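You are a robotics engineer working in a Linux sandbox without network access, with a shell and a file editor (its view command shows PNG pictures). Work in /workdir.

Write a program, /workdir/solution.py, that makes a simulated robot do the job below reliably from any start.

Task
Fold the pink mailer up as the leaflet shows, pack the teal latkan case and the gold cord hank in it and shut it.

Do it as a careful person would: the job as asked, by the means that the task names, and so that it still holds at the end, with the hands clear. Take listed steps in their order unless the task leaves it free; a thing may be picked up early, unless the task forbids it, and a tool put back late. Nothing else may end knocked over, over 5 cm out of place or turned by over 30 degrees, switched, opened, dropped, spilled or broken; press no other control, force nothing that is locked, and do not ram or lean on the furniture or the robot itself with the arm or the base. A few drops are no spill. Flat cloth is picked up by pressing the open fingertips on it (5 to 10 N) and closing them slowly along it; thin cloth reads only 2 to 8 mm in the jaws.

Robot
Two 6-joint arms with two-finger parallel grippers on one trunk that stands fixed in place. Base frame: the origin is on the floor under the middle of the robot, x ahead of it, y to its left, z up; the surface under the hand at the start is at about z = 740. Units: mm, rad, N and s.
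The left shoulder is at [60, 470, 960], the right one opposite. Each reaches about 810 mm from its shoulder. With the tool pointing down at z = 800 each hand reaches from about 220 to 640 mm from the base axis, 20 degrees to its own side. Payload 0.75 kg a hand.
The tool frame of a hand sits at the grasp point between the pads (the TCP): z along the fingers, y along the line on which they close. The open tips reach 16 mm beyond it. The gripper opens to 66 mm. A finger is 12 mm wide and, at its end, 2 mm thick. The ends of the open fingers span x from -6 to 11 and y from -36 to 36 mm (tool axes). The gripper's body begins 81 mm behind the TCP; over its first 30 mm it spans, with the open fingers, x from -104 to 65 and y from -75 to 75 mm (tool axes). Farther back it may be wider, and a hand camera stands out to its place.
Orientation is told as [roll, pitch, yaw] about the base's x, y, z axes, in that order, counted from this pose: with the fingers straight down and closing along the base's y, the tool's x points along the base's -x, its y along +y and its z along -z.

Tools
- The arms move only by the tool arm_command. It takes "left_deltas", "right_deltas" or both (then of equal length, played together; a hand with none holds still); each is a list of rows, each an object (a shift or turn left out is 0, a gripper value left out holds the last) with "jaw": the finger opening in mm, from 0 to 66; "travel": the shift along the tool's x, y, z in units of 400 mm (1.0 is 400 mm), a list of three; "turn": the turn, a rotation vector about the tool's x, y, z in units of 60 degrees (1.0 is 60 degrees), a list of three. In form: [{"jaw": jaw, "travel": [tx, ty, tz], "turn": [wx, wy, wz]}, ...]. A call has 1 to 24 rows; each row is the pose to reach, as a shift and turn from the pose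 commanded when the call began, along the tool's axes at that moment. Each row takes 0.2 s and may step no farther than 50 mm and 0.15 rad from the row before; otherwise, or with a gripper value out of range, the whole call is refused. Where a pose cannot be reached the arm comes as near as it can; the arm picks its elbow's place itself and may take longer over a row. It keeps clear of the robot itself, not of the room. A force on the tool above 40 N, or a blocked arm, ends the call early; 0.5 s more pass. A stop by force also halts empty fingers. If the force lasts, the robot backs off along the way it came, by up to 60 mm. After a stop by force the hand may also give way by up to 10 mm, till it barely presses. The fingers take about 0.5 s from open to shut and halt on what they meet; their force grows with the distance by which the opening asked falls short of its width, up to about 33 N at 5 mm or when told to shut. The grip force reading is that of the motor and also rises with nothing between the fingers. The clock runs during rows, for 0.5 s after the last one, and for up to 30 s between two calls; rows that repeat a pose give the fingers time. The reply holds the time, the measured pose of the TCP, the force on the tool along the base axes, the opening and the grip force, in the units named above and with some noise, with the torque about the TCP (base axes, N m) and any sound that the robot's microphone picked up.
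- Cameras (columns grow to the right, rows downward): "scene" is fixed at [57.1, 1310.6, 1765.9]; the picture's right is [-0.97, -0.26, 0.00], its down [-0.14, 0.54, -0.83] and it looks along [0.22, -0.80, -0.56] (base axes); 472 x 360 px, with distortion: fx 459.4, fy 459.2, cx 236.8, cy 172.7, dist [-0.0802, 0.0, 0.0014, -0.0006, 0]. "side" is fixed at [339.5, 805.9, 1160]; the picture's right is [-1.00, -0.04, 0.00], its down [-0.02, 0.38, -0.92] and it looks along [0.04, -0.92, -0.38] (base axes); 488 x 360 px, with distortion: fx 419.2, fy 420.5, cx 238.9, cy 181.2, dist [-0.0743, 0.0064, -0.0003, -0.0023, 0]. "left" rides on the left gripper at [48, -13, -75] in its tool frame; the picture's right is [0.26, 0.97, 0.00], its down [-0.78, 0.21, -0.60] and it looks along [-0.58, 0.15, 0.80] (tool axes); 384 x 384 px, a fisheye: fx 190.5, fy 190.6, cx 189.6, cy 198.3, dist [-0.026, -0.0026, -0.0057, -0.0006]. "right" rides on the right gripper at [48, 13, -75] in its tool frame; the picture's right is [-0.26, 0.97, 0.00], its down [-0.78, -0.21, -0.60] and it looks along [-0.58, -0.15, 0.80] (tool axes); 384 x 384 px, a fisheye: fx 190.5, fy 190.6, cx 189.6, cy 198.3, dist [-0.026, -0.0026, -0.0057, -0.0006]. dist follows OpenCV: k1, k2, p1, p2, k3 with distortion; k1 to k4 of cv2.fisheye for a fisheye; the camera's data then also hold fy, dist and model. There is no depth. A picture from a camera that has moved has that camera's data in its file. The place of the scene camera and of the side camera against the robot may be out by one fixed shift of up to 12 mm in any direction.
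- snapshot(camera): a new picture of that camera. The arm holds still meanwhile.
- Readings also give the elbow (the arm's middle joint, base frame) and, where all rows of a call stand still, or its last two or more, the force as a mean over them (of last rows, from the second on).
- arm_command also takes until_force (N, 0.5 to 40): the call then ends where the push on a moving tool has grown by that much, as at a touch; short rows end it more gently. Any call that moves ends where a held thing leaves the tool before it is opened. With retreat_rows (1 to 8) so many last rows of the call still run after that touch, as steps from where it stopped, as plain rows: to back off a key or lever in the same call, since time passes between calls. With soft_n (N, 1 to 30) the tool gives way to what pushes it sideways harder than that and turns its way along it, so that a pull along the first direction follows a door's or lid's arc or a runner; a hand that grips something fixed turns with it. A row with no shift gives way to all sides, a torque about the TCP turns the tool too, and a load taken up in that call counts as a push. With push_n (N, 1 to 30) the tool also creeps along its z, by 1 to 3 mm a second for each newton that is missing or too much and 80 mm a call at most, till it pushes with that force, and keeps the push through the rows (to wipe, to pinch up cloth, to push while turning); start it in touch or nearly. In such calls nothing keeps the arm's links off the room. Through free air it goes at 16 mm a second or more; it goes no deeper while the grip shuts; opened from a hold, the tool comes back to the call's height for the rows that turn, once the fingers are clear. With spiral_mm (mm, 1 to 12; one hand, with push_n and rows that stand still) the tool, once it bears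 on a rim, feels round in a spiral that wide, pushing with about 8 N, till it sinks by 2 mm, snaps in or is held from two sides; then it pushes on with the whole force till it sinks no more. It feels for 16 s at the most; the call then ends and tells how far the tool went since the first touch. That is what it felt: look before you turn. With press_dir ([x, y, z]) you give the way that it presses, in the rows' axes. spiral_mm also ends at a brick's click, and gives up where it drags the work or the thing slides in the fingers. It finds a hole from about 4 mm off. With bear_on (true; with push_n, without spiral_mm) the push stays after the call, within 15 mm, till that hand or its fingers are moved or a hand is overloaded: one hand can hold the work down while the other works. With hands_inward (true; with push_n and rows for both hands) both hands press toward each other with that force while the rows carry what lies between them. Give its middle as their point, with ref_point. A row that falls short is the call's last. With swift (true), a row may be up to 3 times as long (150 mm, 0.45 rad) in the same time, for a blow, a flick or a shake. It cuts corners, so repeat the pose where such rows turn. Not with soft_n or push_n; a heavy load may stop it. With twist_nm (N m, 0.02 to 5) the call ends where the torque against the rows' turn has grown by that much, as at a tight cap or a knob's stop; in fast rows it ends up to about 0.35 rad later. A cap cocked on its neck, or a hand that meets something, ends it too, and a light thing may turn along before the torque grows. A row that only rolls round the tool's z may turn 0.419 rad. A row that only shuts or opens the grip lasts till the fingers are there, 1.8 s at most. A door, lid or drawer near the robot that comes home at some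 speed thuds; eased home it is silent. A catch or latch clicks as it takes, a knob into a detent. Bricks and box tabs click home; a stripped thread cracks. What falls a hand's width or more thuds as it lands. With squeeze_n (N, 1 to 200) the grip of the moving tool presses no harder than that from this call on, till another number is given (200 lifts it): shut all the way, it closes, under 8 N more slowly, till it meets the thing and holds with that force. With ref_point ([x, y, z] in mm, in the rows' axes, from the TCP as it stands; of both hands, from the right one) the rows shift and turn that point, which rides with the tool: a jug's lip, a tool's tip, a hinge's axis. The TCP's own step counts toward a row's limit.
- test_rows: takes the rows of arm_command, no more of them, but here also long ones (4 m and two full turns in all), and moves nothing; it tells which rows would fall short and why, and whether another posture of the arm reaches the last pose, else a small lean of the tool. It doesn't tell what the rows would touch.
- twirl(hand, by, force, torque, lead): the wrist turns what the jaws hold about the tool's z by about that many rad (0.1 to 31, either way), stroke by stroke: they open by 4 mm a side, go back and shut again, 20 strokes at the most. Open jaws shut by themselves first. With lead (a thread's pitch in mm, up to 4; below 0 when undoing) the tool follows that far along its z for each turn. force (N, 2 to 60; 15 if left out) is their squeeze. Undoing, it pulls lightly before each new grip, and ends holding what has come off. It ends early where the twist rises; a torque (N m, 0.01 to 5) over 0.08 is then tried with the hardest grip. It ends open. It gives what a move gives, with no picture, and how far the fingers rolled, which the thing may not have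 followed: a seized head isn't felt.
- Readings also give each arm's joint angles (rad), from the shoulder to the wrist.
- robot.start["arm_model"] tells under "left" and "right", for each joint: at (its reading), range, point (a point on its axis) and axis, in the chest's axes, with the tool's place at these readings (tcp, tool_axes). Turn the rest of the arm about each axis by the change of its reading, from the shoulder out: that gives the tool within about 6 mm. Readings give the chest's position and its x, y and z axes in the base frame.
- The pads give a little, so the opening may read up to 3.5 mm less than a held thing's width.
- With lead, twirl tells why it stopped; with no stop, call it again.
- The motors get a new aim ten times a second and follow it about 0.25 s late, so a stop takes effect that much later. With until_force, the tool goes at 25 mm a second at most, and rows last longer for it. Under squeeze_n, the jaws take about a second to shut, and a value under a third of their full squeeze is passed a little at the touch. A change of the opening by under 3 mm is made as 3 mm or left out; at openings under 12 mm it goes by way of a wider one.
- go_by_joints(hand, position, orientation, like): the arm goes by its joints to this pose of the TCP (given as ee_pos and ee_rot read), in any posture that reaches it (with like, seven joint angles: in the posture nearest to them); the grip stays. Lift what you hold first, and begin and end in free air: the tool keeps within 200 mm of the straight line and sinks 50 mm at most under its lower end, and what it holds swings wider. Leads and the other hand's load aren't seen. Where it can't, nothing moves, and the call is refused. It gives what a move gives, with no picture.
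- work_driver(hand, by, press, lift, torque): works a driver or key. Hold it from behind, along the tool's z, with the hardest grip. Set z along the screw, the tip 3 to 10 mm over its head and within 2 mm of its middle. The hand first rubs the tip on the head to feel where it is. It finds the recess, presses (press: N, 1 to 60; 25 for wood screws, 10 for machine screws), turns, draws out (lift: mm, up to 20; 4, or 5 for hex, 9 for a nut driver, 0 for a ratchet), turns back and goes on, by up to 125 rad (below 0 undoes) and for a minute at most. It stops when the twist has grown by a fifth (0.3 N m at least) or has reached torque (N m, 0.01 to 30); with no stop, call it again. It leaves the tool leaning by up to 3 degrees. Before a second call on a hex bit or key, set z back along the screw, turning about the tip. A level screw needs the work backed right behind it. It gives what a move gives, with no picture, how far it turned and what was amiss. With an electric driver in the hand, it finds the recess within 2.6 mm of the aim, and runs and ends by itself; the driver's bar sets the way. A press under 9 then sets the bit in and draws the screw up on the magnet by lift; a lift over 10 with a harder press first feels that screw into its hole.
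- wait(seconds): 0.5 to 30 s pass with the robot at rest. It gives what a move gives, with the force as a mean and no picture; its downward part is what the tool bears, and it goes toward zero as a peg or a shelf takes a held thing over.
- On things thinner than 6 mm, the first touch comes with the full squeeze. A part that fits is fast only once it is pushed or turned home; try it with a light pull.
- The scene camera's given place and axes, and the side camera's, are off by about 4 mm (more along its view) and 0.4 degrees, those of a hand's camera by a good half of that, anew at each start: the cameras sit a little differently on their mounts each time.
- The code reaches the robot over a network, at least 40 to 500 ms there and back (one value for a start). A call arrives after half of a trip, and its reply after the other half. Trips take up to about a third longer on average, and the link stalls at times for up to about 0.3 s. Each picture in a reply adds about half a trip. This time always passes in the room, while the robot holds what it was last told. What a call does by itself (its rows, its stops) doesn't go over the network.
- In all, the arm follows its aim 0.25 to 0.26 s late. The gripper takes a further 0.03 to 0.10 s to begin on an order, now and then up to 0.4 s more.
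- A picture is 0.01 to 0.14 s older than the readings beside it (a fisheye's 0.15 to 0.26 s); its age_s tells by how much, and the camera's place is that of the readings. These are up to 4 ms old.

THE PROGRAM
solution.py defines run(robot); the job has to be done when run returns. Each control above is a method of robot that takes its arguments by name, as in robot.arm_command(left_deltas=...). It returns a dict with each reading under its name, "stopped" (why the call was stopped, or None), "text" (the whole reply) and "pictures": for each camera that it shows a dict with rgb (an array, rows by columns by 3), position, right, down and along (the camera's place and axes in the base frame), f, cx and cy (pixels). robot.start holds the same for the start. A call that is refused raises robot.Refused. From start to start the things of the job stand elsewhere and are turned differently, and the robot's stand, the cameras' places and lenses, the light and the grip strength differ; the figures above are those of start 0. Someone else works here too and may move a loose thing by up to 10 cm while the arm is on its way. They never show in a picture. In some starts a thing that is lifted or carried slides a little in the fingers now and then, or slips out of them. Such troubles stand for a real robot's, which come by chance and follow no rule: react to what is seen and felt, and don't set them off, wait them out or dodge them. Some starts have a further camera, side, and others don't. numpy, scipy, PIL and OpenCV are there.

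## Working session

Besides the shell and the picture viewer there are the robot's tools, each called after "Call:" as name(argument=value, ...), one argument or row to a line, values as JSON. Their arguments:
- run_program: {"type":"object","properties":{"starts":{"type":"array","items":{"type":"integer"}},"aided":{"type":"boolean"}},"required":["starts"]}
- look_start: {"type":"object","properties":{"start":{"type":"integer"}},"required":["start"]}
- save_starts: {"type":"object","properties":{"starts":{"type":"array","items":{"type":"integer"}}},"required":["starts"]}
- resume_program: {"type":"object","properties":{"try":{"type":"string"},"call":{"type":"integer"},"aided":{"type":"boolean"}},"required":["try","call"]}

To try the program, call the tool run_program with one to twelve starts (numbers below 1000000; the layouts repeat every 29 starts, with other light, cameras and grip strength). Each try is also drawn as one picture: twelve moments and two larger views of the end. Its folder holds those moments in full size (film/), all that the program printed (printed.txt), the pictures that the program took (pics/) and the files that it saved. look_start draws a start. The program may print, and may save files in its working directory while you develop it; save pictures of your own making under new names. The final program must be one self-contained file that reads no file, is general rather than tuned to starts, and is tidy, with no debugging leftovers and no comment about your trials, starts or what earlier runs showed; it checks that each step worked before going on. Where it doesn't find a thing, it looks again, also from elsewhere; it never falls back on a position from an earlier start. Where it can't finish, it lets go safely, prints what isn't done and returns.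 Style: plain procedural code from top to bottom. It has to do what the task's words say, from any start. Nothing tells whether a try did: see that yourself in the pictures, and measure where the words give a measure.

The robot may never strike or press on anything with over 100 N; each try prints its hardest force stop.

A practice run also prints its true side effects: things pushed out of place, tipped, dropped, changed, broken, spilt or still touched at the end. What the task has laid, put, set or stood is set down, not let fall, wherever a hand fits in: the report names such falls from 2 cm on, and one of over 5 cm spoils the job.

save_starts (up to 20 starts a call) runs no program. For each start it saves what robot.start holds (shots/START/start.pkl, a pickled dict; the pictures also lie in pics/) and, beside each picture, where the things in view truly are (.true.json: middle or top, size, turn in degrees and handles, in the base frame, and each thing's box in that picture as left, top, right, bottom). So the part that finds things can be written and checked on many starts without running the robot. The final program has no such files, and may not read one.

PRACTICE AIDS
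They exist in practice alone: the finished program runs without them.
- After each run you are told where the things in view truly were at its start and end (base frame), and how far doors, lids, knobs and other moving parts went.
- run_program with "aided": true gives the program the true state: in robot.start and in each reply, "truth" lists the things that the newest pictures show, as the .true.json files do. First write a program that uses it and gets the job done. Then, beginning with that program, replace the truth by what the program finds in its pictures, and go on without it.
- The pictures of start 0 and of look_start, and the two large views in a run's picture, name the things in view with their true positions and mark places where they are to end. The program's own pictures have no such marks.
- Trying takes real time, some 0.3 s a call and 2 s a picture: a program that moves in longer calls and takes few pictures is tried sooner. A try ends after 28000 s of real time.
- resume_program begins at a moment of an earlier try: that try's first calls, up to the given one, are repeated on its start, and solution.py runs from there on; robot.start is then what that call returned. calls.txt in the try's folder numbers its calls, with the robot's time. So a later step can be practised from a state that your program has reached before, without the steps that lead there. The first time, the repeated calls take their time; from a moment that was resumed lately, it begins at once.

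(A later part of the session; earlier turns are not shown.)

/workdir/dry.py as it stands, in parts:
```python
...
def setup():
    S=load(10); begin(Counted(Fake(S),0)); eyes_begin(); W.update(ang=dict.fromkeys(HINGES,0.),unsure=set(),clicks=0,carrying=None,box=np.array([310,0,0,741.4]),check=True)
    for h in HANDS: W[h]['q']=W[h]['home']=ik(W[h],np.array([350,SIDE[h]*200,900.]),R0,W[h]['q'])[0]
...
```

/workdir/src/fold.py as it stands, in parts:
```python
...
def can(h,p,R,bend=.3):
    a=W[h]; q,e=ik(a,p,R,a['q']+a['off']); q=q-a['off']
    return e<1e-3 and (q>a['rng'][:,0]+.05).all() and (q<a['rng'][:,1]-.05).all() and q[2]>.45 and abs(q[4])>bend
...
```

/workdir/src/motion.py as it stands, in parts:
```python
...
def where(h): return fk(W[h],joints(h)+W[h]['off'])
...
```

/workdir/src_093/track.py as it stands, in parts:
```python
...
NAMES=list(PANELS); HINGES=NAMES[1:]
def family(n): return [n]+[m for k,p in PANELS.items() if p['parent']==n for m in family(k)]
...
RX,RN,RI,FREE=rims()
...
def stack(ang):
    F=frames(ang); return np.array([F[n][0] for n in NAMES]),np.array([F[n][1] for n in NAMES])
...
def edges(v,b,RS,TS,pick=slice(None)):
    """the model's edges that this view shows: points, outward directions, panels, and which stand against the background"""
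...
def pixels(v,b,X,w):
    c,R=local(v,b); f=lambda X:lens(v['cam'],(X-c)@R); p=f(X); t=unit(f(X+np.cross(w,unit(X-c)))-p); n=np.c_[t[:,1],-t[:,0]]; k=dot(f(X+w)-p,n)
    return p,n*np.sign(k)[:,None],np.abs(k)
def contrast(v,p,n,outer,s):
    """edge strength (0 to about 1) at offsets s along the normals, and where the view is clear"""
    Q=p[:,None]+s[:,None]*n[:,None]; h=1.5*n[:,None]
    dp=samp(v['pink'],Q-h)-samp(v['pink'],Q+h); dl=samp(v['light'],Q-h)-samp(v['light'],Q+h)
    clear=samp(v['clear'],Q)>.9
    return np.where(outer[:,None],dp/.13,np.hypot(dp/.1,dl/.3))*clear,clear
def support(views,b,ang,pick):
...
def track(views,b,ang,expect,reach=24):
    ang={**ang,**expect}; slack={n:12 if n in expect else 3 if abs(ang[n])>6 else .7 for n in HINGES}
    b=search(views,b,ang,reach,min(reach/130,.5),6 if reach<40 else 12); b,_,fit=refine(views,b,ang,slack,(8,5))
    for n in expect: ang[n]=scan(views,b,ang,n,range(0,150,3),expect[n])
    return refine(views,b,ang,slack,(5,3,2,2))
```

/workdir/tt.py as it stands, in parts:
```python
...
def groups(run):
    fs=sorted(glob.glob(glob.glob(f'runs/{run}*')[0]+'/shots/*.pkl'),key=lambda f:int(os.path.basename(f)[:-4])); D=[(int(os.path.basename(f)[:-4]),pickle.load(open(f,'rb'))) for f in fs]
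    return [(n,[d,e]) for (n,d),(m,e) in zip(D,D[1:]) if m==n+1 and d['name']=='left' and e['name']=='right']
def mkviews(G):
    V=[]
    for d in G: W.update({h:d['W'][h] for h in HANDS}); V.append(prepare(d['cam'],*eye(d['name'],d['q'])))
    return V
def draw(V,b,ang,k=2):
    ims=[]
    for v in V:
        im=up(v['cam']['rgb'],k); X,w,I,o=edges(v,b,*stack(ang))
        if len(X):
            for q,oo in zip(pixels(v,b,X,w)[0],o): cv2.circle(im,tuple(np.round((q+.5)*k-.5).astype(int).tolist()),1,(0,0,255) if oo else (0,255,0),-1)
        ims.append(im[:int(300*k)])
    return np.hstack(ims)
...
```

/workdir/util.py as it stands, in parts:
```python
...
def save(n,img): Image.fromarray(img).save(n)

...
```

```bash
cd /workdir && cat src/model.py src/track.py src/calib.py src/items.py; cat tt.py shots.py sm.py lg.sh dry.py
```

```text
import numpy as np, cv2
from kin import rv, Rot
HALF=1.4
def build():
    P={}
    def add(n,par,piv,ax,poly): P[n]=dict(parent=par,pivot=np.array([*piv,0.]),axis=np.array([*ax,0.]),poly=np.array([[u,v,0.] for u,v in poly]))
    def sym(h): return h+[(u,-v) for u,v in h[::-1]]
    add('base',None,(0,0),(0,1),sym([(-56.5,93.3),(56.5,93.3)]))
    add('front','base',(-56.5,0),(0,1),sym([(-109.4,3),(-112.6,7.7),(-118.7,10),(-118.7,90),(-56.5,90)]))
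    add('back','base',(56.5,0),(0,-1),sym([(56.5,90),(119.4,90)]))
    add('lid','back',(119.4,0),(0,-1),sym([(119.4,82),(229,82)]))
    add('tuck','lid',(229,0),(0,-1),sym([(229,77.2),(265,76.8),(275,73.6),(282,66.4),(285,57)]))
    for s,k in ((1,'L'),(-1,'R')):
        def side(n,par,v,poly): add(n+k,par if par in P else par+k,(0,s*v),(s,0),[(a,s*b) for a,b in poly])
        side('fear','front',90,[(-60,90),(-116.7,90),(-115.5,115.5),(-101.3,141.3),(-60,141.3)])
        side('bear','back',90,[(60,90),(116.7,90),(115.5,115.5),(101.3,141.3),(60,141.3)])
        side('outer','base',93.3,[(-57.5,93.3),(57.5,93.3),(57.5,156.3),(-57.5,156.3)])
        side('top','outer',156.3,[(-53.5,156.3),(53.5,156.3),(53.5,163.2),(-53.5,163.2)])
        side('inner','top',163.2,[(-53.5,163.2),(53.5,163.2),(50.8,222.8),(40,222.8),(39,225.5),(20,225.5),(19,222.8),(-19,222.8),(-20,225.5),(-39,225.5),(-40,222.8),(-50.8,222.8)])
        side('wing','lid',82,[(123,82),(222.5,82),(203.2,135),(168.6,135),(152.5,125.7),(138.3,113.5),(127.6,99.3)])
    return P
PANELS=build()
def frames(ang):
    F={}
    for n,p in PANELS.items():
        if p['parent'] is None: F[n]=(np.eye(3),np.zeros(3)); continue
        R,t=F[p['parent']]; Q=rv(p['axis']*np.radians(ang.get(n,0.)))
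        F[n]=(R@Q,t+R@(p['pivot']-Q@p['pivot']))
    return F
def lens(cam,X):
    x,y,z=X[...,0],X[...,1],X[...,2]; k=cam['dist']
    if cam['model']=='fisheye':
        r=np.hypot(x,y)+1e-9; th=np.minimum(np.arctan2(r,z),1.45); t2=th*th
        s=th*(1+t2*(k[0]+t2*(k[1]+t2*(k[2]+t2*k[3]))))/r; a,b=x*s,y*s
    else:
        z=np.maximum(z,1e-3); a,b=x/z,y/z; r2=np.minimum(a*a+b*b,1.5); g=1+r2*(k[0]+r2*(k[1]+r2*k[4]))
        a,b=a*g+2*k[2]*a*b+k[3]*(r2+2*a*a), b*g+k[2]*(r2+2*b*b)+2*k[3]*a*b
    return np.stack([cam['f']*a+cam['cx'],cam['fy']*b+cam['cy']],-1)
def campose(cam): return np.array(cam['position'],float), Rot.from_matrix(np.array([cam['right'],cam['down'],cam['along']]).T).as_matrix()
def samp(img,p): return cv2.remap(img,p[...,0].astype(np.float32),p[...,1].astype(np.float32),cv2.INTER_LINEAR)
from model import *
NAMES=list(PANELS); HINGES=NAMES[1:]
def family(n): return [n]+[m for k,p in PANELS.items() if p['parent']==n for m in family(k)]
MOVES=np.array([[k in family(n) for k in NAMES] for n in HINGES])
SHEET=np.full((460,420),-1,np.int16)
for i,p in enumerate(PANELS.values()): cv2.fillPoly(SHEET,[np.round((p['poly'][:,:2]+[125,230])*16).astype(np.int32)],i,shift=4)
def sheet(X): return SHEET[np.clip(np.round(X[...,1]+230).astype(int),0,459),np.clip(np.round(X[...,0]+125).astype(int),0,419)]
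def rims(step=5):
    out=[]
    for i,p in enumerate(PANELS.values()):
        Q=p['poly']; sg=np.sign(np.cross(Q,np.roll(Q,-1,0))[:,2].sum())
        for a,b in zip(Q,np.roll(Q,-1,0)):
            L=np.linalg.norm(b-a); k=max(1,int(L/step)); n=sg*np.cross((b-a)/L,[0,0,1])
            out+=[(a+(b-a)*(j+.5)/k,n,i) for j in range(k)]
    X,N,I=map(np.array,zip(*out)); J=sheet(X+2*N); kin=np.array([j>=0 and (PANELS[NAMES[j]]['parent']==NAMES[i] or PANELS[NAMES[i]]['parent']==NAMES[j]) for i,j in zip(I,J)])
    return X,N,I,~kin
RX,RN,RI,FREE=rims()
def unit(v): return v/(np.linalg.norm(v,axis=-1,keepdims=True)+1e-9)
def dot(a,b): return (a*b).sum(-1)
def prepare(cam,c,R):
    im=cv2.GaussianBlur(cam['rgb'].astype(np.float32),(0,0),.8); br=im.max(2)
    dark=cv2.morphologyEx((br<.27*np.percentile(br,90)).astype(np.uint8),cv2.MORPH_OPEN,np.ones((4,4),np.uint8))
    return dict(cam=cam,c=c,R=R,pink=(im[...,0]*.6+im[...,2]*.4-im[...,1])/(br+20),light=np.log(br+20),clear=1-cv2.dilate(dark,np.ones((5,5),np.uint8)).astype(np.float32))
def stack(ang):
    F=frames(ang); return np.array([F[n][0] for n in NAMES]),np.array([F[n][1] for n in NAMES])
def first_hit(RS,TS,c,X):
    """for rays from c through the points X: how far along the nearest panel lies (1 = at the point)"""
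    o=np.einsum('kji,kj->ki',RS,c-TS)[:,None]; d=(X-c)@RS; t=-o[...,2]/(d[...,2]+1e-9)
    on=(sheet(o+np.clip(t,-9,9)[...,None]*d)==np.arange(len(NAMES))[:,None])&(t>0)
    return np.where(on,t,np.inf).min(0)
def local(v,b):
    RB=rv([0,0,b[2]]); return RB.T@(v['c']-[b[0],b[1],b[3]]),RB.T@v['R']
def edges(v,b,RS,TS,pick=slice(None)):
    """the model's edges that this view shows: points, outward directions, panels, and which stand against the background"""
    c,R=local(v,b); I=RI[pick]; Q=RS[I]; X=np.einsum('nij,nj->ni',Q,RX[pick])+TS[I]; n=np.einsum('nij,nj->ni',Q,RN[pick]); m=Q[:,:,2]
    d=X-c; far=np.linalg.norm(d,axis=1); d=d/far[:,None]; w=np.cross(np.cross(n,m),d); span=np.linalg.norm(w,axis=1); w=unit(w)*np.sign(dot(w,n))[:,None]
    free=FREE[pick]; rim=X+HALF*m*np.where(free,-np.sign(dot(d,m))*(dot(d,n)>0),np.sign(dot(w,m)))[:,None]; gap=(1+far/80)[:,None]
    outer=np.isinf(np.minimum(first_hit(RS,TS,c,rim+w*gap),first_hit(RS,TS,c,rim+w*.8)))
    seen=np.minimum(first_hit(RS,TS,c,X+w*gap),first_hit(RS,TS,c,X-w*gap))>1-12/far
    outer&=~free|(np.abs(dot(d,m))>.12); ok=(outer|(seen&free))&(d@R[:,2]>.45)&(span>.3)
    return np.where(outer[:,None],rim,X)[ok],w[ok],I[ok],outer[ok]
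def pixels(v,b,X,w):
    c,R=local(v,b); f=lambda X:lens(v['cam'],(X-c)@R); p=f(X); t=unit(f(X+np.cross(w,unit(X-c)))-p); n=np.c_[t[:,1],-t[:,0]]; k=dot(f(X+w)-p,n)
    return p,n*np.sign(k)[:,None],np.abs(k)
def contrast(v,p,n,outer,s):
    """edge strength (0 to about 1) at offsets s along the normals, and where the view is clear"""
    Q=p[:,None]+s[:,None]*n[:,None]; h=1.5*n[:,None]
    dp=samp(v['pink'],Q-h)-samp(v['pink'],Q+h); dl=samp(v['light'],Q-h)-samp(v['light'],Q+h)
    clear=samp(v['clear'],Q)>.9
    return np.where(outer[:,None],dp/.13,np.hypot(dp/.1,dl/.3))*clear,clear
def support(views,b,ang,pick):
    RS,TS=stack(ang); total=0
    for v in views:
        X,w,I,outer=edges(v,b,RS,TS,pick)
        if not len(X): continue
        p,n,k=pixels(v,b,X,w); g,clear=contrast(v,p,n,outer,np.arange(-1.5,1.6,.75)); ok=clear.all(1)
        bare=samp(v['pink'],(p-4*n)[None])[0]<.06
        total+=((np.clip(g.max(1),0,1)-.4-.5*bare)*ok).sum()
    return total
def scan(views,b,ang,name,values,guess):
    pick=np.isin(RI,[NAMES.index(n) for n in family(name)])
    return max(values,key=lambda a:support(views,b,{**ang,name:a},pick)-abs(a-guess)/30)
def search(views,b,ang,reach,turn,step):
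    """the shift and turn that best lays the model's outline on the pink"""
    RS,TS=stack(ang); g=np.arange(-reach,reach+1,step); S=np.array([(x,y,0) for x in g for y in g]); T=np.arange(-turn,turn+1e-6,step/150); score=np.zeros((len(T),len(S)))
    for v in views:
        X,w,I,outer=edges(v,b,RS,TS); X,w=X[outer][::2],w[outer][::2]; c,R=local(v,b)
        if not len(X): continue
        mask=cv2.GaussianBlur(np.clip((v['pink']-.05)/.1,0,1)*v['clear']+.5*(1-v['clear']),(0,0),step/4)-.5
        for i,t in enumerate(T):
            for sg in (1,-1): score[i]+=sg*samp(mask,lens(v['cam'],((X-sg*step*w)@rv([0,0,t]).T+S[:,None]-c)@R)).sum(1)
    i,j=np.unravel_index((score-.03*np.linalg.norm(S,axis=1)).argmax(),score.shape)
    return b+np.r_[(rv([0,0,b[2]])@S[j])[:2],T[i],0]
def refine(views,b,ang,slack,ranges):
    b=b.copy(); a0=np.array([ang[n] for n in HINGES]); a=a0.copy(); stiff=np.r_[.01,.01,.01,np.array([slack[n] for n in HINGES],float)**-2]
    for Wd in ranges:
        RS,TS=stack(dict(zip(HINGES,a))); J=[];E=[];K=[];asked=0
        axis=np.array([RS[i+1]@PANELS[n]['axis'] for i,n in enumerate(HINGES)]); pivot=np.array([RS[i+1]@PANELS[n]['pivot']+TS[i+1] for i,n in enumerate(HINGES)])
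        for v in views:
            X,w,I,outer=edges(v,b,RS,TS)
            if not len(X): continue
            p,n,k=pixels(v,b,X,w); s=np.arange(-Wd,Wd+.01,.25); g,clear=contrast(v,p,n,outer,s)
            i=(g*np.exp(-.5*(s/Wd)**2)).argmax(1); use=(g[np.arange(len(i)),i]>.45)&clear[:,len(s)//2]; asked+=(clear.all(1)&outer).sum()
            arm=np.cross(axis[:,None],X-pivot[:,None])*MOVES[:,I,None]
            J.append((np.c_[w[:,:2],np.cross(X,w)[:,2]*np.pi/180,dot(arm,w).T*np.pi/180]*k[:,None])[use]); E.append(s[i][use]); K.append(np.where(outer,1,.25)[use])
        J,E,K=np.vstack(J),np.concatenate(E),np.concatenate(K); x=np.zeros(len(stiff))
        for it in range(5):
            wt=K/(1+((E-J@x)/(.3+Wd/5))**2)/(1+Wd/2)**2
            x=np.linalg.solve(J.T@(J*wt[:,None])+np.diag(stiff),J.T@(wt*E)-stiff*np.r_[0,0,0,a-a0])
        b[:3]+=np.r_[(rv([0,0,b[2]])@[x[0],x[1],0])[:2],np.radians(x[2])]; a+=x[3:]
    return b,dict(zip(HINGES,a)),((np.abs(E-J@x)<1.5)&(K==1)).sum()/max(asked,30)
def track(views,b,ang,expect,reach=24):
    ang={**ang,**expect}; slack={n:12 if n in expect else 3 if abs(ang[n])>6 else .7 for n in HINGES}
    b=search(views,b,ang,reach,min(reach/130,.5),6 if reach<40 else 12); b,_,fit=refine(views,b,ang,slack,(8,5))
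    for n in expect: ang[n]=scan(views,b,ang,n,range(0,150,3),expect[n])
    return refine(views,b,ang,slack,(5,3,2,2))
from motion import *
from track import *
def finger_edges(jaw):
    X=[];T=[]
    for sg in (1,-1):
        for a,b,t0,t1,n,o in (((-1.5,0,17),(-25.7,6.8,-49),.06,.9,14,1),((8,0,17),(-1.5,0,17),.3,.7,4,1),((8,2.4,17),(17.45,21.7,-29),.1,.6,10,-1)):
            a,b=[(np.array(p)+[0,jaw/2,0])*[1,sg,1] for p in (a,b)]
            for t in np.linspace(t0,t1,n): X.append(a+(b-a)*t);T.append((b-a)/np.linalg.norm(b-a)*sg*o)
    return np.array(X),np.array(T)
def see_fingers(cam,jaw,c,R,Wd):
    X,T=finger_edges(jaw); p=lens(cam,(X-c)@R); t=unit(lens(cam,(X+T-c)@R)-p); n=np.c_[t[:,1],-t[:,0]]
    im=cv2.GaussianBlur(cam['rgb'].max(2).astype(np.float32),(0,0),.6); b=samp(im,p[:,None]+np.arange(-Wd-1,Wd+1.01,.125)[:,None]*n[:,None])
    g=(b[:,:-16]-b[:,16:])*(b[:,16:]<80); u=g.max(1)>35
    return X[u],n[u],(dot(p,n)-Wd+g.argmax(1)*.125)[u]
def see_blank(v,b,Wd):
    X,w,I,o=edges(v,b,*stack({})); X,w=X[o],w[o]
    if not len(X): return X,X[:,:2],X[:,0],0
    p,n,k=pixels(v,b,X,w); s=np.arange(-Wd,Wd+.01,.25); g,clear=contrast(v,p,n,o[o],s); i=g.argmax(1); u=(g.max(1)>.5)&clear[:,len(s)//2]&(i>0)&(i<len(s)-1)
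    return X[u],n[u],(dot(p,n)+s[i])[u],clear.all(1).sum()
def mount(h,y):
    c,R=W[h]['given']; return c+y[6:9],rv(y[9:12]/200)@R
def eye(h,q,y=None):
    p,R=fk(W[h],q+(W[h]['off'] if y is None else y[:6]/200)); c,Rc=W[h]['mount'] if y is None else mount(h,y); return p+R@c,R@Rc
def boxframe(b): return np.array([b[0],b[1],b[3]]),rv([0,0,b[2]])
TIPS=np.array([(a,b,17) for a in (-1.5,8) for b in (-2.4,2.4)])
def bundle(views,b,touches=(),ranges=(24,16,10,6,4,3)):
    x=np.r_[b*[1,1,200,1],W['left']['fix'],W['right']['fix']]; x0=np.r_[x[:3],741.4,np.zeros(24)]; sig=np.r_[30,30,30,2,np.tile([6]*6+[2.5]*3+[1.5]*3,2)]
    own=lambda x,h:x[4:].reshape(2,12)[HANDS.index(h)]; V=[prepare(cam,None,None) for h,q,cam,j in views]
    for Wd in ranges:
        obs=[]
        for v,(h,q,cam,j) in zip(V,views):
            v['c'],v['R']=eye(h,q,own(x,h)); obs.append((see_blank(v,x[:4]/[1,1,200,1],Wd),see_fingers(cam,j,*mount(h,own(x,h)),min(Wd,14))))
        def res(x):
            o,RB=boxframe(x[:4]/[1,1,200,1]); out=[]
            for (h,q,cam,j),((X,n,tg,_),(Xf,nf,tf)) in zip(views,obs):
                c,R=eye(h,q,own(x,h)); out.append(dot(lens(cam,(X@RB.T+o-c)@R),n)-tg)
                c,R=mount(h,own(x,h)); out.append(dot(lens(cam,(Xf-c)@R),nf)-tf)
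            for h,q in touches:
                p,R=fk(W[h],q+own(x,h)[:6]/200); out.append(np.full(150,(p+TIPS@R.T)[:,2].min()-x[3]-HALF+.6))
            return out
        for it in range(3):
            e=np.concatenate(res(x)); J=np.array([np.concatenate(res(x+v))-e for v in np.eye(len(x))*.05]).T/.05; w=1/(1+(e/(Wd/5))**2)/(Wd/2)**2
            x=x-np.linalg.solve(J.T@(J*w[:,None])+np.diag(sig**-2.),J.T@(w*e)+(x-x0)/sig**2)
    share=[((np.abs(e)<1.5).sum()+10)/(o[0][3]+10) for e,o in zip(res(x)[::2],obs)]; print('bundle',np.array(share)*100,x[:4])
    if min(share)<.5: return False
    for h in HANDS: W[h].update(fix=own(x,h),off=own(x,h)[:6]/200,mount=mount(h,own(x,h)))
    W['box']=x[:4]/[1,1,200,1]
    return True
def eyes_begin():
    for h in HANDS:
        a=W[h]; c,Rc=campose(W['robot'].start['pictures'][h]); p,R=fk(a,a['at']); a['given']=a['mount']=(R.T@(c-p),R.T@Rc); a['fix']=np.zeros(12)
def find_blank(views):
    b=search(views,np.array([330,0,0,741.4]),{},196,1.2,14); return search(views,b,{},28,.14,7)
from calib import *
CASE=dict(name='teal latkan case',length=125,height=18,shown=128,side=1,strong=(1,2),weak=0,level=.1)
HANK=dict(name='gold cord hank',length=100,height=15,shown=75,side=-1,strong=(0,1),weak=2,level=.15)
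def top_view(v,z):
    x,y=np.meshgrid(np.arange(120,640.),np.arange(-600,600.)); X=(np.stack([x,y,0*x+z],-1)-v['c'])@v['R']; p=lens(v['cam'],X)
    return samp(v['cam']['rgb'],p).astype(np.float32),(samp(v['clear'],p)>.5)&(unit(X)[...,2]>.5)
def blobs(v,item,z):
    im,clear=top_view(v,z+.6*item['height']); bare=clear&(im.min(2)>.72*im.max(2))
    if bare.sum()<2000: return []
    im=im/np.median(im[bare],axis=0); tint=(im[...,item['strong']].min(2)-im[...,item['weak']])/(im.max(2)+.25)
    mask=cv2.morphologyEx((tint>item['level']).astype(np.uint8),cv2.MORPH_OPEN,np.ones((2,2),np.uint8))
    mask=cv2.morphologyEx(mask,cv2.MORPH_CLOSE,cv2.getStructuringElement(cv2.MORPH_ELLIPSE,(15,15))); out=[]
    for c in cv2.findContours(mask,cv2.RETR_EXTERNAL,cv2.CHAIN_APPROX_NONE)[0]:
        if len(c)<60: continue
        (x,y),(a,b),t=cv2.minAreaRect(c)
        if a>b: a,b,t=b,a,t+90
        out.append((abs(a-47)/12+abs(b-item['shown'])/20,x+119.5,y-600.5,t,a,b))
    return sorted(out)
import sys,glob,pickle,os,time; sys.path.insert(0,'src')
from dev import *
from track import *
from util import save,up
def groups(run):
    fs=sorted(glob.glob(glob.glob(f'runs/{run}*')[0]+'/shots/*.pkl'),key=lambda f:int(os.path.basename(f)[:-4])); D=[(int(os.path.basename(f)[:-4]),pickle.load(open(f,'rb'))) for f in fs]
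    return [(n,[d,e]) for (n,d),(m,e) in zip(D,D[1:]) if m==n+1 and d['name']=='left' and e['name']=='right']
def mkviews(G):
    V=[]
    for d in G: W.update({h:d['W'][h] for h in HANDS}); V.append(prepare(d['cam'],*eye(d['name'],d['q'])))
    return V
def draw(V,b,ang,k=2):
    ims=[]
    for v in V:
        im=up(v['cam']['rgb'],k); X,w,I,o=edges(v,b,*stack(ang))
        if len(X):
            for q,oo in zip(pixels(v,b,X,w)[0],o): cv2.circle(im,tuple(np.round((q+.5)*k-.5).astype(int).tolist()),1,(0,0,255) if oo else (0,255,0),-1)
        ims.append(im[:int(300*k)])
    return np.hstack(ims)
if __name__=='__main__':
    rng=np.random.default_rng(0); want=sys.argv[2].split(',') if len(sys.argv)>2 else None; ims=[]; prev={}
    for n,G in groups(sys.argv[1]):
        tr={h:G[1]['ang'].get(h,0.) for h in HINGES}; ch=[h for h in HINGES if abs(tr[h]-prev.get(h,tr[h]))>8]; prev=tr
        if want and str(n) not in want: continue
        V=mkviews(G); bt=np.r_[G[1]['tbox']+G[1]['W']['delta'],G[1]['box'][3]]; t=time.time()
        b,a,fit=track(V,bt+np.r_[rng.uniform(-12,12,2),rng.uniform(-.08,.08),0],{h:tr[h]+rng.normal()*2*(abs(tr[h])>6) for h in HINGES},{h:tr[h]+rng.normal()*6 for h in ch})
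        print(n,G[0].get('tag','')[:10],((b-bt)[:3]*[1,1,57.3]),f'fit {fit:.2f} {time.time()-t:.1f}s',' '.join(f"{h}{'*'*(h in ch)}={tr[h]:.0f}{a[h]-tr[h]:+.0f}" for h in HINGES if abs(a[h]-tr[h])>2.5 or h in ch))
        if want: ims.append(draw(V,b,a))
    if ims: save('v/m.png',np.vstack(ims))
import sys,glob,pickle
from util import *
run=glob.glob(f'/workdir/runs/{sys.argv[1]}*')[0]; fs=sorted(glob.glob(run+'/shots/*.pkl'),key=lambda f:int(os.path.basename(f)[:-4]))
if len(sys.argv)<3: print(' '.join(os.path.basename(f)[:-4]+':'+(lambda d:d['name'][0]+':'+d.get('tag','').split('/')[0])(pickle.load(open(f,'rb'))) for f in fs)); sys.exit()
k=float(sys.argv[3]) if len(sys.argv)>3 else 1; ims=[]
for n in sys.argv[2].split(','):
    d=pickle.load(open(f'{run}/shots/{n}.pkl','rb')); im=up(d['cam']['rgb'],k); cv2.putText(im,n+d['name'][0],(3,14),0,.5,(255,255,0),1); ims.append(im)
n=min(len(ims),int(1600/(384*k))); ims+=[ims[0]*0]*(-len(ims)%n)
save('/workdir/v/m.png',np.vstack([np.hstack(ims[i:i+n]) for i in range(0,len(ims),n)]))
import sys,glob,re
for d in sorted(glob.glob(f'/workdir/runs/{sys.argv[1]}*'),key=lambda d:int(d.split('start')[-1]) if 'start' in d else 0):
    out=[]; lo=100
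    try: L=open(d+'/log.txt').read().split('\n')
    except: continue
    for l in L:
        if l.startswith('STAGE'):
            w=l.split(); out.append('|'+('' if w[-1]=='0' else f'RETRY{w[-1]}'))
        elif l.startswith('bundle'): lo=min([lo]+[float(x) for x in re.findall(r'\d[\d.]*',l.split(']')[0])])
        elif 'see' in l[:7]:
            f=float(re.search(r'fit ([\d.]+)',l)[1]); e=[float(x) for x in re.findall(r'-?[\d.]+(?:e.\d+)?',re.search(r'\[(.*?)\]',l)[1])]
            out+=[f'{a}{int(t)}'+(f'({x})' if abs(int(x))>5 else '') for a,t,x in re.findall(r'(\w+)\*=(-?\d+)([+-]\d+)',l)]
            if f<.7: out.append(f'fit{f}')
            if '#' in l and max(map(abs,e))>5: out.append(f'ERR{e}')
        elif l.startswith(('TROUBLE','FAILED','DONE')): out.append('<<'+l[:130]+'>>')
        elif l.startswith('STOPPED') and 'left the tool' not in l: out.append('<<'+l[:70]+'>>')
        elif l.startswith('packed?'): pass
        else:
            m=re.match(r'#(\d+) (toggle|stroke|pulled|moved|held|dwell|lid|press)',l)
            if m: out.append({'toggle':'t','stroke':'s','pulled':'d','moved':'m'}.get(m[2]) or '{'+','.join(re.findall(r'(?:front|top.|tuck|lid)=\d+',l))+'}')
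            out+=[f'"{x}"' for x in re.findall(r'heard: ([^\]]*)',l)]
    print(d.split('/')[-1],f'b{lo:.0f}',' '.join(out).replace('{}','').replace('"click, click"','CC'))
#!/bin/bash
# lg.sh RUNDIRGLOB [regex]
grep -v -E '^\s*$|^  File|^    [a-z^~]|Traceback' runs/$1*/log.txt | sed -E "s/'[a-z_]+': //g; s/  +/ /g; s/\[ /[/g" | grep -E "${2:-.}" | cut -c1-${3:-200}
import sys,os; sys.path.insert(0,'/workdir/src'); sys.path.insert(0,'/workdir'); os.makedirs('/tmp/dry',exist_ok=True); os.chdir('/tmp/dry')
import fold,dev; from fold import *
from util import load
def setup():
    S=load(10); begin(Counted(Fake(S),0)); eyes_begin(); W.update(ang=dict.fromkeys(HINGES,0.),unsure=set(),clicks=0,carrying=None,box=np.array([310,0,0,741.4]),check=True)
    for h in HANDS: W[h]['q']=W[h]['home']=ik(W[h],np.array([350,SIDE[h]*200,900.]),R0,W[h]['q'])[0]
def fakejob():
    setup()
    for p in [(0,145,175,-10,20,0),(-10,110,40,-15,5,30),(70,110,120,0,0,0),(10,130,110,-10,10,-80),(0,110,60,0,10,0)]: mv(0,p+(66,))
    look(); part1(); part2(); part3(); retreat()
if __name__=='__main__': guarded(fakejob)
```

```bash
cd /workdir && ls runs | tail -12; for s in 0 4 21 18 10; do echo "== $s"; sed -n '/STAGE the flap/,$p' runs/094_start$s/log.txt | grep -v -E '^\s*$|^  File|^    [a-z^~]|Traceback' | sed -E "s/'[a-z_]+': //g; s/  +/ /g; s/\[ /[/g" | cut -c1-190 | head -24; done
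```

```text
093_start10
093_start18
093_start21
093_start5
094_start0
094_start1
094_start10
094_start18
094_start2
094_start21
094_start3
094_start4
== 0
STAGE the flap is not folded 0
#426 gripped: l tip[54.9 34.2 173.7] e[-1.6 -1.7 -4.2] F[3.8 -4.6 16.4] j2.2 box(353,5,-2.0) back=90 lid=1 tuck=-2 wingL=90 wingR=92 
 near at #427 of 16 rows: {'l fing-tuck': (-6, 2)}
#427 bent: l tip[50.1 36. 172.1] e[-2.4 0.1 -2.4] F[-1. -1.7 12.9] j2.2 box(355,6,-3.0) z747 tilt6 front=89 lid=14 tuck=72 
 see#434 fit 1.00 [2.4 -0.3 0.6] topL=95-11 innerL=85+9 lid=14-15 tuck*=41-1
STAGE the lid is not shut 0
#437 swept: l tip[15. 34.9 175.1] e[-2.3 -0.1 -0.4] F[2.2 0.4 8.1] j62.2 box(354,7,-3.0) back=91 lid=10 tuck=78 
 near at #438 of 10 rows: {'l fing-tuck': (-7, 4)}
#438 vee: l tip[55.3 35.8 143.9] e[-2.7 0.8 -5.4] F[3.9 -4.4 0.9] j33.3 box(357,8,-4.0) back=90 lid=3 tuck=132 
 near at #439 of 19 rows: {'l fing-tuck': (-8, 10)}
#439 lid: l tip[-4.1 37.5 121.2] e[-1.5 2.5 -4.1] F[0.7 -1.2 4.6] j33.3 box(337,8,-3.0) back=91 lid=36 tuck=146 
 see#442 fit 1.00 [0.1 0. 0.4] topL=95-11 innerL=85+9 lid*=37-0
r 69.70851054610445 a0 37.463012646985405
 near at #443 of 20 rows: {'l fing-lid': (-6, 12)}
#443 lid: l tip[-9.9 38.2 82.2] e[-0.7 3.1 -5.1] F[1.4 -1. 4. ] j33.7 box(334,9,-2.0) lid=74 tuck=138 
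 near at #444 of 8 rows: {'l fing-tuck': (-8, 4), 'l fing-lid': (-7, 6)}
#444 opened: l tip[-7.1 35.4 85.6] e[2.6 0.5 0.4] F[-1.3 3.1 2.3] j58.5 box(331,10,-1.0) lid=71 tuck=103 
 near at #445 of 14 rows: {'l fing-lid': (-8, 4)}
#445 press: l tip[-12.4 35.8 64.8] e[0.4 1. -1. ] F[1.4 -1.3 17.6] j58.8 box(329,11,-1.0) lid=91 tuck=88 
 near at #446 of 5 rows: {'l fing-lid': (-9, 2)}
 see#451 fit 0.98 [1.7 0.7 0. ] topL=95-11 innerL=85+9 lid*=91-3
#452 end: box(329,10,-1.0) 
DONE 452 2 1307
== 4
STAGE the flap is not folded 0
#424 gripped: l tip[54.8 35.4 170.8] e[-1.7 -0.5 -7.1] F[-0.1 -0.8 16.9] j2.2 box(375,2,-4.0) back=90 lid=0 wingL=90 wingR=92 
 near at #425 of 16 rows: {'l fing-tuck': (-5, 2)}
#425 bent: l tip[49.7 40.6 151.2] e[-2.5 4.6 -22.7] F[1.1 -1.3 2.4] j2.4 box(498,2,-5.0) z765 tilt23 back=91 front=89 lid=41 tuck=12 
 see#432 fit 0.25 [-24.8 -3.3 -1.4] lid=23-26 tuck*=5+40 topL=94-11 innerL=86+8
 see#432 fit 0.79 [-0.5 -0.5 -0. ] lid=23-26 tuck*=5+47 topL=94-11 innerL=86+8
STAGE the lid is not shut 0
TROUBLE the lid is not shut cannot reach [483. 46. 1000.] [0.7 0.8 0.5 0.2 1.6 -0.7] 0.007798067728356888
 see#442 fit 0.98 [0. -0.5 -0.1] lid*=23-3 tuck*=5+2 topL=94-11 innerL=86+8
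STAGE the lid is not shut 1
 near at #445 of 40 rows: {'l fing-tuck': (-7, 30)}
TROUBLE the lid is not shut cannot reach [470. 101. 986.] [0.6 0.9 0.5 0.5 1.9 -0.8] 0.004327862428617474
 see#452 fit 0.97 [-0.2 0.2 -0. ] lid*=23-3 innerR=97-4 tuck*=5+2 topL=94-11 innerL=86+8
STAGE the lid is not shut 2
 near at #455 of 40 rows: {'l fing-tuck': (-7, 30)}
TROUBLE the lid is not shut cannot reach [469. 102. 986.] [0.6 0.9 0.5 0.5 1.9 -0.8] 0.002670433768275681
 see#462 fit 0.97 [0.6 0.3 0. ] lid*=23-2 innerR=97-4 tuck*=5+2 topL=94-11 innerL=86+8
STAGE the lid is not shut 3
 near at #465 of 40 rows: {'l fing-tuck': (-9, 30)}
TROUBLE the lid is not shut cannot reach [470. 102. 986.] [0.6 1.1 0.1 0.5 2.1 -0.7] 0.01723427360641248
 see#472 fit 0.97 [-0.1 -0.5 -0.1] lid*=23-2 innerR=97-4 tuck*=5-0 wingL=90+4 topL=94-11 innerL=86+8
 ~^^^^
 ~~~~~^^
 ^^^^^^^^^^^^^^^^^^
== 21
STAGE the flap is not folded 0
#437 gripped: l tip[53.6 34.8 173.3] e[-2.9 -1.2 -4.6] F[-1.6 -0.6 16. ] j2.0 box(368,9,-2.0) back=90 lid=0 tuck=0 wingL=88 wingR=92 
 near at #438 of 16 rows: {'l fing-tuck': (-5, 2)}
#438 bent: l tip[49.2 32.6 176.7] e[-3.4 -3.1 2.2] F[-0.5 -3.8 14.2] j2.4 box(368,9,-2.0) z748 tilt6 front=89 lid=13 tuck=73 
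 see#445 fit 0.89 [1.3 -0.8 0.9] topL=95-10 innerL=85+9 wingL=88+5 lid=13-16 tuck*=41+1
STAGE the lid is not shut 0
#448 swept: l tip[14.7 34.4 172.6] e[-2.7 -0.7 -2.9] F[2.5 -2.6 8.2] j62.0 box(367,11,-3.0) lid=9 tuck=90 
 near at #449 of 10 rows: {'l fing-tuck': (-5, 8)}
#449 vee: l tip[56.9 35.2 143.7] e[-1.3 0. -5.5] F[4.7 -4.8 3.4] j33.6 box(367,10,-3.0) lid=2 tuck=138 
 near at #450 of 19 rows: {'l fing-tuck': (-7, 10)}
#450 lid: l tip[-3.3 38.4 120.5] e[-0.8 3.2 -4.7] F[1.9 -0.4 2.1] j33.6 box(342,13,-3.0) back=91 lid=33 tuck=148 
 see#453 fit 0.90 [0.3 -1.2 0.1] topL=95-10 innerL=85+9 wingL=88+4 lid*=33-3
r 65.31291827370312 a0 32.73785837174995
 near at #454 of 21 rows: {'l fing-tuck': (-1, 16), 'l fing-lid': (-5, 14)}
#454 lid: l tip[-5.5 35.9 86.4] e[-0.6 0.8 0.3] F[-1. -0.5 6.8] j34.0 box(325,13,-2.0) lid=67 tuck=150 
 near at #455 of 8 rows: {'l fing-lid': (-7, 4)}
#455 opened: l tip[-3.2 34.1 86.8] e[3.1 -0.8 2.8] F[-2.3 4. 6.2] j56.8 box(325,12,-2.0) lid=62 tuck=123 
 near at #456 of 13 rows: {'l fing-lid': (-8, 2)}
#456 press: l tip[-5.9 30.8 78.6] e[2.1 -3.6 12.1] F[-1.1 0.1 20.6] j58.8 box(327,9,-2.0) lid=75 tuck=122 
 near at #457 of 4 rows: {'l fing-lid': (-8, 3)}
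 near at #458 of 11 rows: {'l fing-lid': (-2, 0)}
 see#462 fit 1.00 [0.2 -1.4 0.1] topL=95-10 innerL=85+9 wingL=88+4 lid*=75-35
STAGE the lid is not shut 1
#466 vee: l tip[0.9 35.5 128.5] e[-1.4 0.6 -1.3] F[0. -0.7 1.1] j32.0 box(351,12,-9.0) lid=50 tuck=104 
== 18
STAGE the flap is not folded 0
#426 gripped: l tip[54.8 36. 172.9] e[-1.7 -0. -5. ] F[-0.1 -0.9 16.4] j2.1 box(375,5,-4.0) back=89 lid=0 wingL=87 wingR=93 
 near at #427 of 16 rows: {'l fing-tuck': (-6, 2)}
#427 bent: l tip[50.9 34.1 174.7] e[-1.8 -1.8 0.1] F[-0.1 -2.3 14.3] j2.1 box(376,6,-4.0) z749 tilt8 lid=14 tuck=74 wingR=92 
 see#434 fit 0.91 [0.2 0.4 0.4] topL=89-4 innerL=91+4 wingL=87+8 lid=14-17 innerR=97-4 tuck*=42+0
STAGE the lid is not shut 0
#437 swept: l tip[15.1 36.1 169.7] e[-2.1 1.2 -5.9] F[3.2 -3.5 7. ] j62.1 box(374,7,-5.0) back=90 lid=9 tuck=95 
 near at #438 of 10 rows: {'l fing-tuck': (-5, 9)}
#438 vee: l tip[57.2 35.5 143.2] e[-0.6 0.3 -6. ] F[3.2 -3.3 1.8] j33.0 box(376,7,-6.0) lid=1 tuck=135 
 near at #439 of 19 rows: {'l fing-tuck': (-8, 10)}
#439 lid: l tip[-2.9 36.7 121.6] e[-0.5 1.7 -3.9] F[1.6 -2.5 4.1] j33.9 box(352,8,-6.0) back=91 lid=34 tuck=148 
 see#442 fit 0.80 [0. -2.8 0.6] topL=89-4 innerL=91+4 wingL=87+7 lid*=34-2 innerR=97-4
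r 67.83270400666814 a0 35.98005329409983
 near at #443 of 20 rows: {'l fing-lid': (-9, 12)}
#443 lid: l tip[-8.5 37.4 84.1] e[-1. 2.5 -2.7] F[-1. 0. 6.7] j33.9 box(338,7,-5.0) lid=69 wingL=88 
 near at #444 of 8 rows: {'l fing-tuck': (-6, 6), 'l fing-lid': (-7, 4)}
#444 opened: l tip[-5.6 34.8 86.4] e[2.4 -0.1 1.7] F[-2. 3.9 2.8] j58.5 box(338,6,-5.0) lid=66 tuck=114 
 near at #445 of 13 rows: {'l fing-lid': (-8, 0)}
#445 press: l tip[-9.8 33. 69.7] e[0.1 -1.7 3.4] F[1.5 -2.7 18.2] j60.3 box(339,4,-5.0) lid=84 tuck=102 
 near at #446 of 4 rows: {'l fing-lid': (-8, 2)}
 near at #447 of 11 rows: {'l fing-lid': (-2, 0)}
 see#451 fit 1.00 [-0. -0.2 0.6] topL=89-4 innerL=91+4 wingL=88+6 lid*=84-38 innerR=97-4 front=89+4 tuck=102-14
STAGE the lid is not shut 1
#455 vee: l tip[-4.7 36.6 121.7] e[-0.3 1.5 -2. ] F[0.5 -1.2 1.7] j33.0 box(364,1,-12.0) lid=56 tuck=96 
== 10
STAGE the flap is not folded 0
#511 gripped: l tip[53.3 34.2 169.6] e[-3. -1.9 -8.3] F[1.1 -1.6 17.3] j2.2 box(364,1,-1.0) back=90 lid=1 tuck=-1 wingL=91 wingR=92 
 near at #512 of 16 rows: {'l fing-tuck': (-5, 0)}
#512 bent: l tip[48.1 39.5 150.8] e[-4.3 3.3 -23. ] F[0. -0.2 2.2] j2.3 box(510,4,-2.0) z777 tilt39 back=91 lid=35 tuck=2 
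 see#519 fit 0.03 [-173.3 16.8 -1.2] innerL=86+9 topL=95-10 lid=35-38 tuck*=0+45
 see#519 fit 0.93 [-0.7 4.1 0.4] back=91+9 innerL=86+9 topL=95-10 lid=35-37 tuck*=0+15
STAGE the flap is not folded 1
 near at #520 of 25 rows: {'l d405-tuck': (-13, 24)}
 near at #522 of 6 rows: {'l d405-lid': (-12, 0), 'l d405-wingL': (-10, 2)}
#522 holding: l tip[-20.7 89.5 27.4] e[-0.8 -4.6 -0.6] F[3.1 -6.4 3.1] j9.0 box(518,-3,-4.0) back=90 innerL=86 lid=16 tuck=0 
 near at #523 of 32 rows: {'l eye-lid': (-9, 0), 'l eye-wingL': (-9, 2), 'l motor-lid': (-16, 12), 'l motor-wingL': (-16, 8), 'l rail-wingL': (-15, 24), 'l d405-lid': (-9, 28), 'l d405-wingL
 near at #525 of 5 rows: {'l d405-wingL': (-12, 0), 'l d405-tuck': (-13, 4)}
 near at #526 of 10 rows: {'l d405-tuck': (-13, 0)}
 see#530 fit 0.84 [-0.4 2. -0.3] back=90+9 innerL=86+9 topL=95-11 lid=17-19 tuck=0+18
 near at #533 of 13 rows: {'l fing-tuck': (-6, 12)}
#534 gripped: l tip[51.9 44.2 151.8] e[-2.2 7.6 -25.7] F[0.3 0.8 1.4] j0.0 box(369,-11,-5.0) lid=18 
TROUBLE the flap is not folded the flap is not gripped
 see#542 fit 0.62 [0.5 1. 0.3] back=90+10 innerL=86+9 topL=95-11 lid=18-20 tuck*=0+18
STAGE the flap is not folded 2
 near at #545 of 13 rows: {'l fing-tuck': (-5, 12)}
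#546 gripped: l tip[50.5 45.3 149.1] e[-3.5 8.8 -28.3] F[-1.2 0.8 0.2] j0.0 box(369,-11,-5.0) lid=19 tuck=1 
TROUBLE the flap is not folded the flap is not gripped
 see#554 fit 0.61 [0.6 1.8 0.6] back=90+11 innerL=86+9 topL=95-11 lid=18-20 tuck*=1+102
STAGE the lid is not shut 0
```

```bash
cd /workdir && cp -r src src_094 && cat > vis.py <<'E'
from dry import *
import dry,itertools,pickle,glob
os.chdir('/workdir'); import tt
setup(); W['box']=np.array([368,3,0,741.4]); keepW={h:dict(W[h]) for h in HANDS}
G=dict(tt.groups('094_start0'))[450]; V=tt.mkviews(G); W.update(keepW)
base=dict.fromkeys(HINGES,90.)
def info(pose,ang,names):
    out=np.zeros(len(names)); RS,TS=stack(ang)
    for v,s in zip(V,(1,-1)):
        h=HAND[s]; p,R=T(s,*pose,66)[:2]
        if not can(h,p,R,.4): return None
        c,Rc=W[h]['mount']; v['c'],v['R']=p+R@c,R@Rc
        X,w,I,o=edges(v,W['box'],RS,TS); px,n,k=pixels(v,W['box'],X,w); g,clear=contrast(v,px,n,o,np.array([-6.,0,6])); ok=clear.all(1)
        for j,nm in enumerate(names):
            i=HINGES.index(nm); ax=RS[i+1]@PANELS[nm]['axis']; pv=RS[i+1]@PANELS[nm]['pivot']+TS[i+1]
            J=dot(np.cross(ax,X-pv),w)*k*np.pi/180*MOVES[i,I]; out[j]+=(J**2*ok*np.where(o,1,.15)).sum()
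    return np.sqrt(out)
if __name__=='__main__':
    res=[]
    for pose in itertools.product((-110,-70,-30,0),(145,180),(175,215),(-25,-10),(20,35),(0,-25,-50)):
        r=[info(pose,{**base,'lid':l,'tuck':t},['lid','tuck']) for l,t in [(0,0),(0,50),(20,5),(35,80),(50,95),(91,89)]]
        if r[0] is not None: res.append((min(x[1] for x in r[:5]),pose,np.array(r).T))
    res.sort(key=lambda x:-x[0])
    for r in res[:8]+[x for x in res if x[1]==(0,145,175,-10,20,-25)]: print(r[1],r[2][0],r[2][1])
E
python3 vis.py
```

```text
(0, 145, 175, -10, 35, -50) [13.1 13.3 16.   7.3  3.8  0.9] [2.4 4.8 2.6 2.7 4.4 0.1]
(0, 145, 215, -10, 35, 0) [11.5 14.3 20.8  8.5  6.7  0.7] [2.2 2.8 5.4 2.2 3.8 0.2]
(0, 180, 215, -10, 35, 0) [10.7 13.4 13.1  7.8  6.4  0.7] [2.3 2.5 2.6 2.  3.5 0.3]
(0, 145, 215, -10, 35, -50) [13.7 13.6 15.7  6.8  5.3  0.7] [3.  1.8 2.6 2.6 4.  0.1]
(0, 145, 175, -10, 20, -50) [13.3  9.2 16.9  5.8  3.3  0.7] [2.6 2.  2.9 1.8 4.  0.3]
(0, 145, 215, -10, 20, 0) [ 9.4 13.1 19.6  8.8  7.   0.7] [1.7 2.9 5.1 2.  3.9 0.4]
(-30, 145, 215, -10, 35, 0) [ 9.7  8.6 21.3  8.9  6.4  0.7] [1.6 2.  5.9 1.6 1.9 0.3]
(0, 180, 215, -10, 20, 0) [ 9.  13.  13.9  7.8  6.7  0.7] [2.1 2.7 2.8 1.6 3.6 0.1]
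(0, 145, 175, -10, 20, -25) [11.5  8.2  9.8  6.9  7.3  0.9] [2.1 0.9 0.  2.3 4.3 0.4]
```

```bash
cd /workdir && for s in 0 3 4 10 18 21; do grep -E "see.*(front\*|fear.\*)" runs/094_start$s/log.txt | sed -E 's/  +/ /g; s/fit [0-9.]+ \[[^]]*\]//' | tr '\n' ';' | cut -c1-420; echo; done
```

```text
 see#157  front*=12-1; see#170  fearL=-12+12 fearR=-12+12 front*=146-41; see#184  fearL*=83-1 fearR=-12+12 front=85+20; see#198  fearR*=88-1 front=82+20;

 see#157  front*=0-6; see#179  front*=10-11; see#208  front*=17-11; see#231  fearL=-12+13 front*=146-42 fearR=-12+13; see#245  fearL*=87+1 front=84+20 fearR=-12+13; see#259  front=85+18 fearR*=88+3;

 see#157  front*=11-2; see#170  fearR=-3+4 fearL=-3+4 front*=142-39; see#184  fearR=-3+4 fearL*=90+3 front=83+20; see#198  fearR*=88+5 front=85+18;

 see#174  front*=0+1; see#196  front*=9-1; see#209  front*=139-54; see#230  fearL*=88+1; see#244  fearR*=88+3;

 see#157  front*=12+0; see#170  fearL=-5+5 fearR=-5+6 front*=142-56; see#184  fearL*=88+2 fearR=-5+5; see#205  fearR*=88+5;

 see#163  front*=0+0; see#177  front*=12-1; see#190  front*=141-55; see#204  fearL*=88+5; see#218  fearL=88+5 fearR*=86+2;
```

```bash
cd /workdir && cat > tt2.py <<'E'
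from tt import *
def one(run,n,unsure,over={},show=True):
    G=dict(groups(run))[n]; V=mkviews(G); d=G[1]; a0={**d['est'],**unsure}
    b,a,fit=track(V,d['box'],a0,unsure); tr={**dict.fromkeys(HINGES,0.),**d['ang'],**over}; bt=np.r_[d['tbox']+d['W']['delta'],d['box'][3]]
    print(run,n,f'fit {fit:.2f}',{k:(round(a[k]),round(tr[k])) for k in unsure}); return V,b,a,bt,tr
if __name__=='__main__':
    V,b,a,bt,tr=one('094_start0',169,{'front':86},{'front':85,'fearL':0,'fearR':0})
    pick=np.isin(RI,[NAMES.index(n) for n in family('front')])
    print([(x,round(support(V,b,{**a,'front':x},pick))) for x in range(70,112,3)])
    save('v/m.png',np.vstack([draw(V,b,a),draw(V,bt,tr)]))
E
python3 tt2.py
```

```text
094_start0 169 fit 0.85 {'front': (105, 85)}
[(70, -59), (73, -63), (76, -61), (79, -50), (82, 6), (85, 43), (88, 35), (91, 25), (94, 4), (97, -4), (100, 58), (103, 43), (106, 33), (109, 19)]
```

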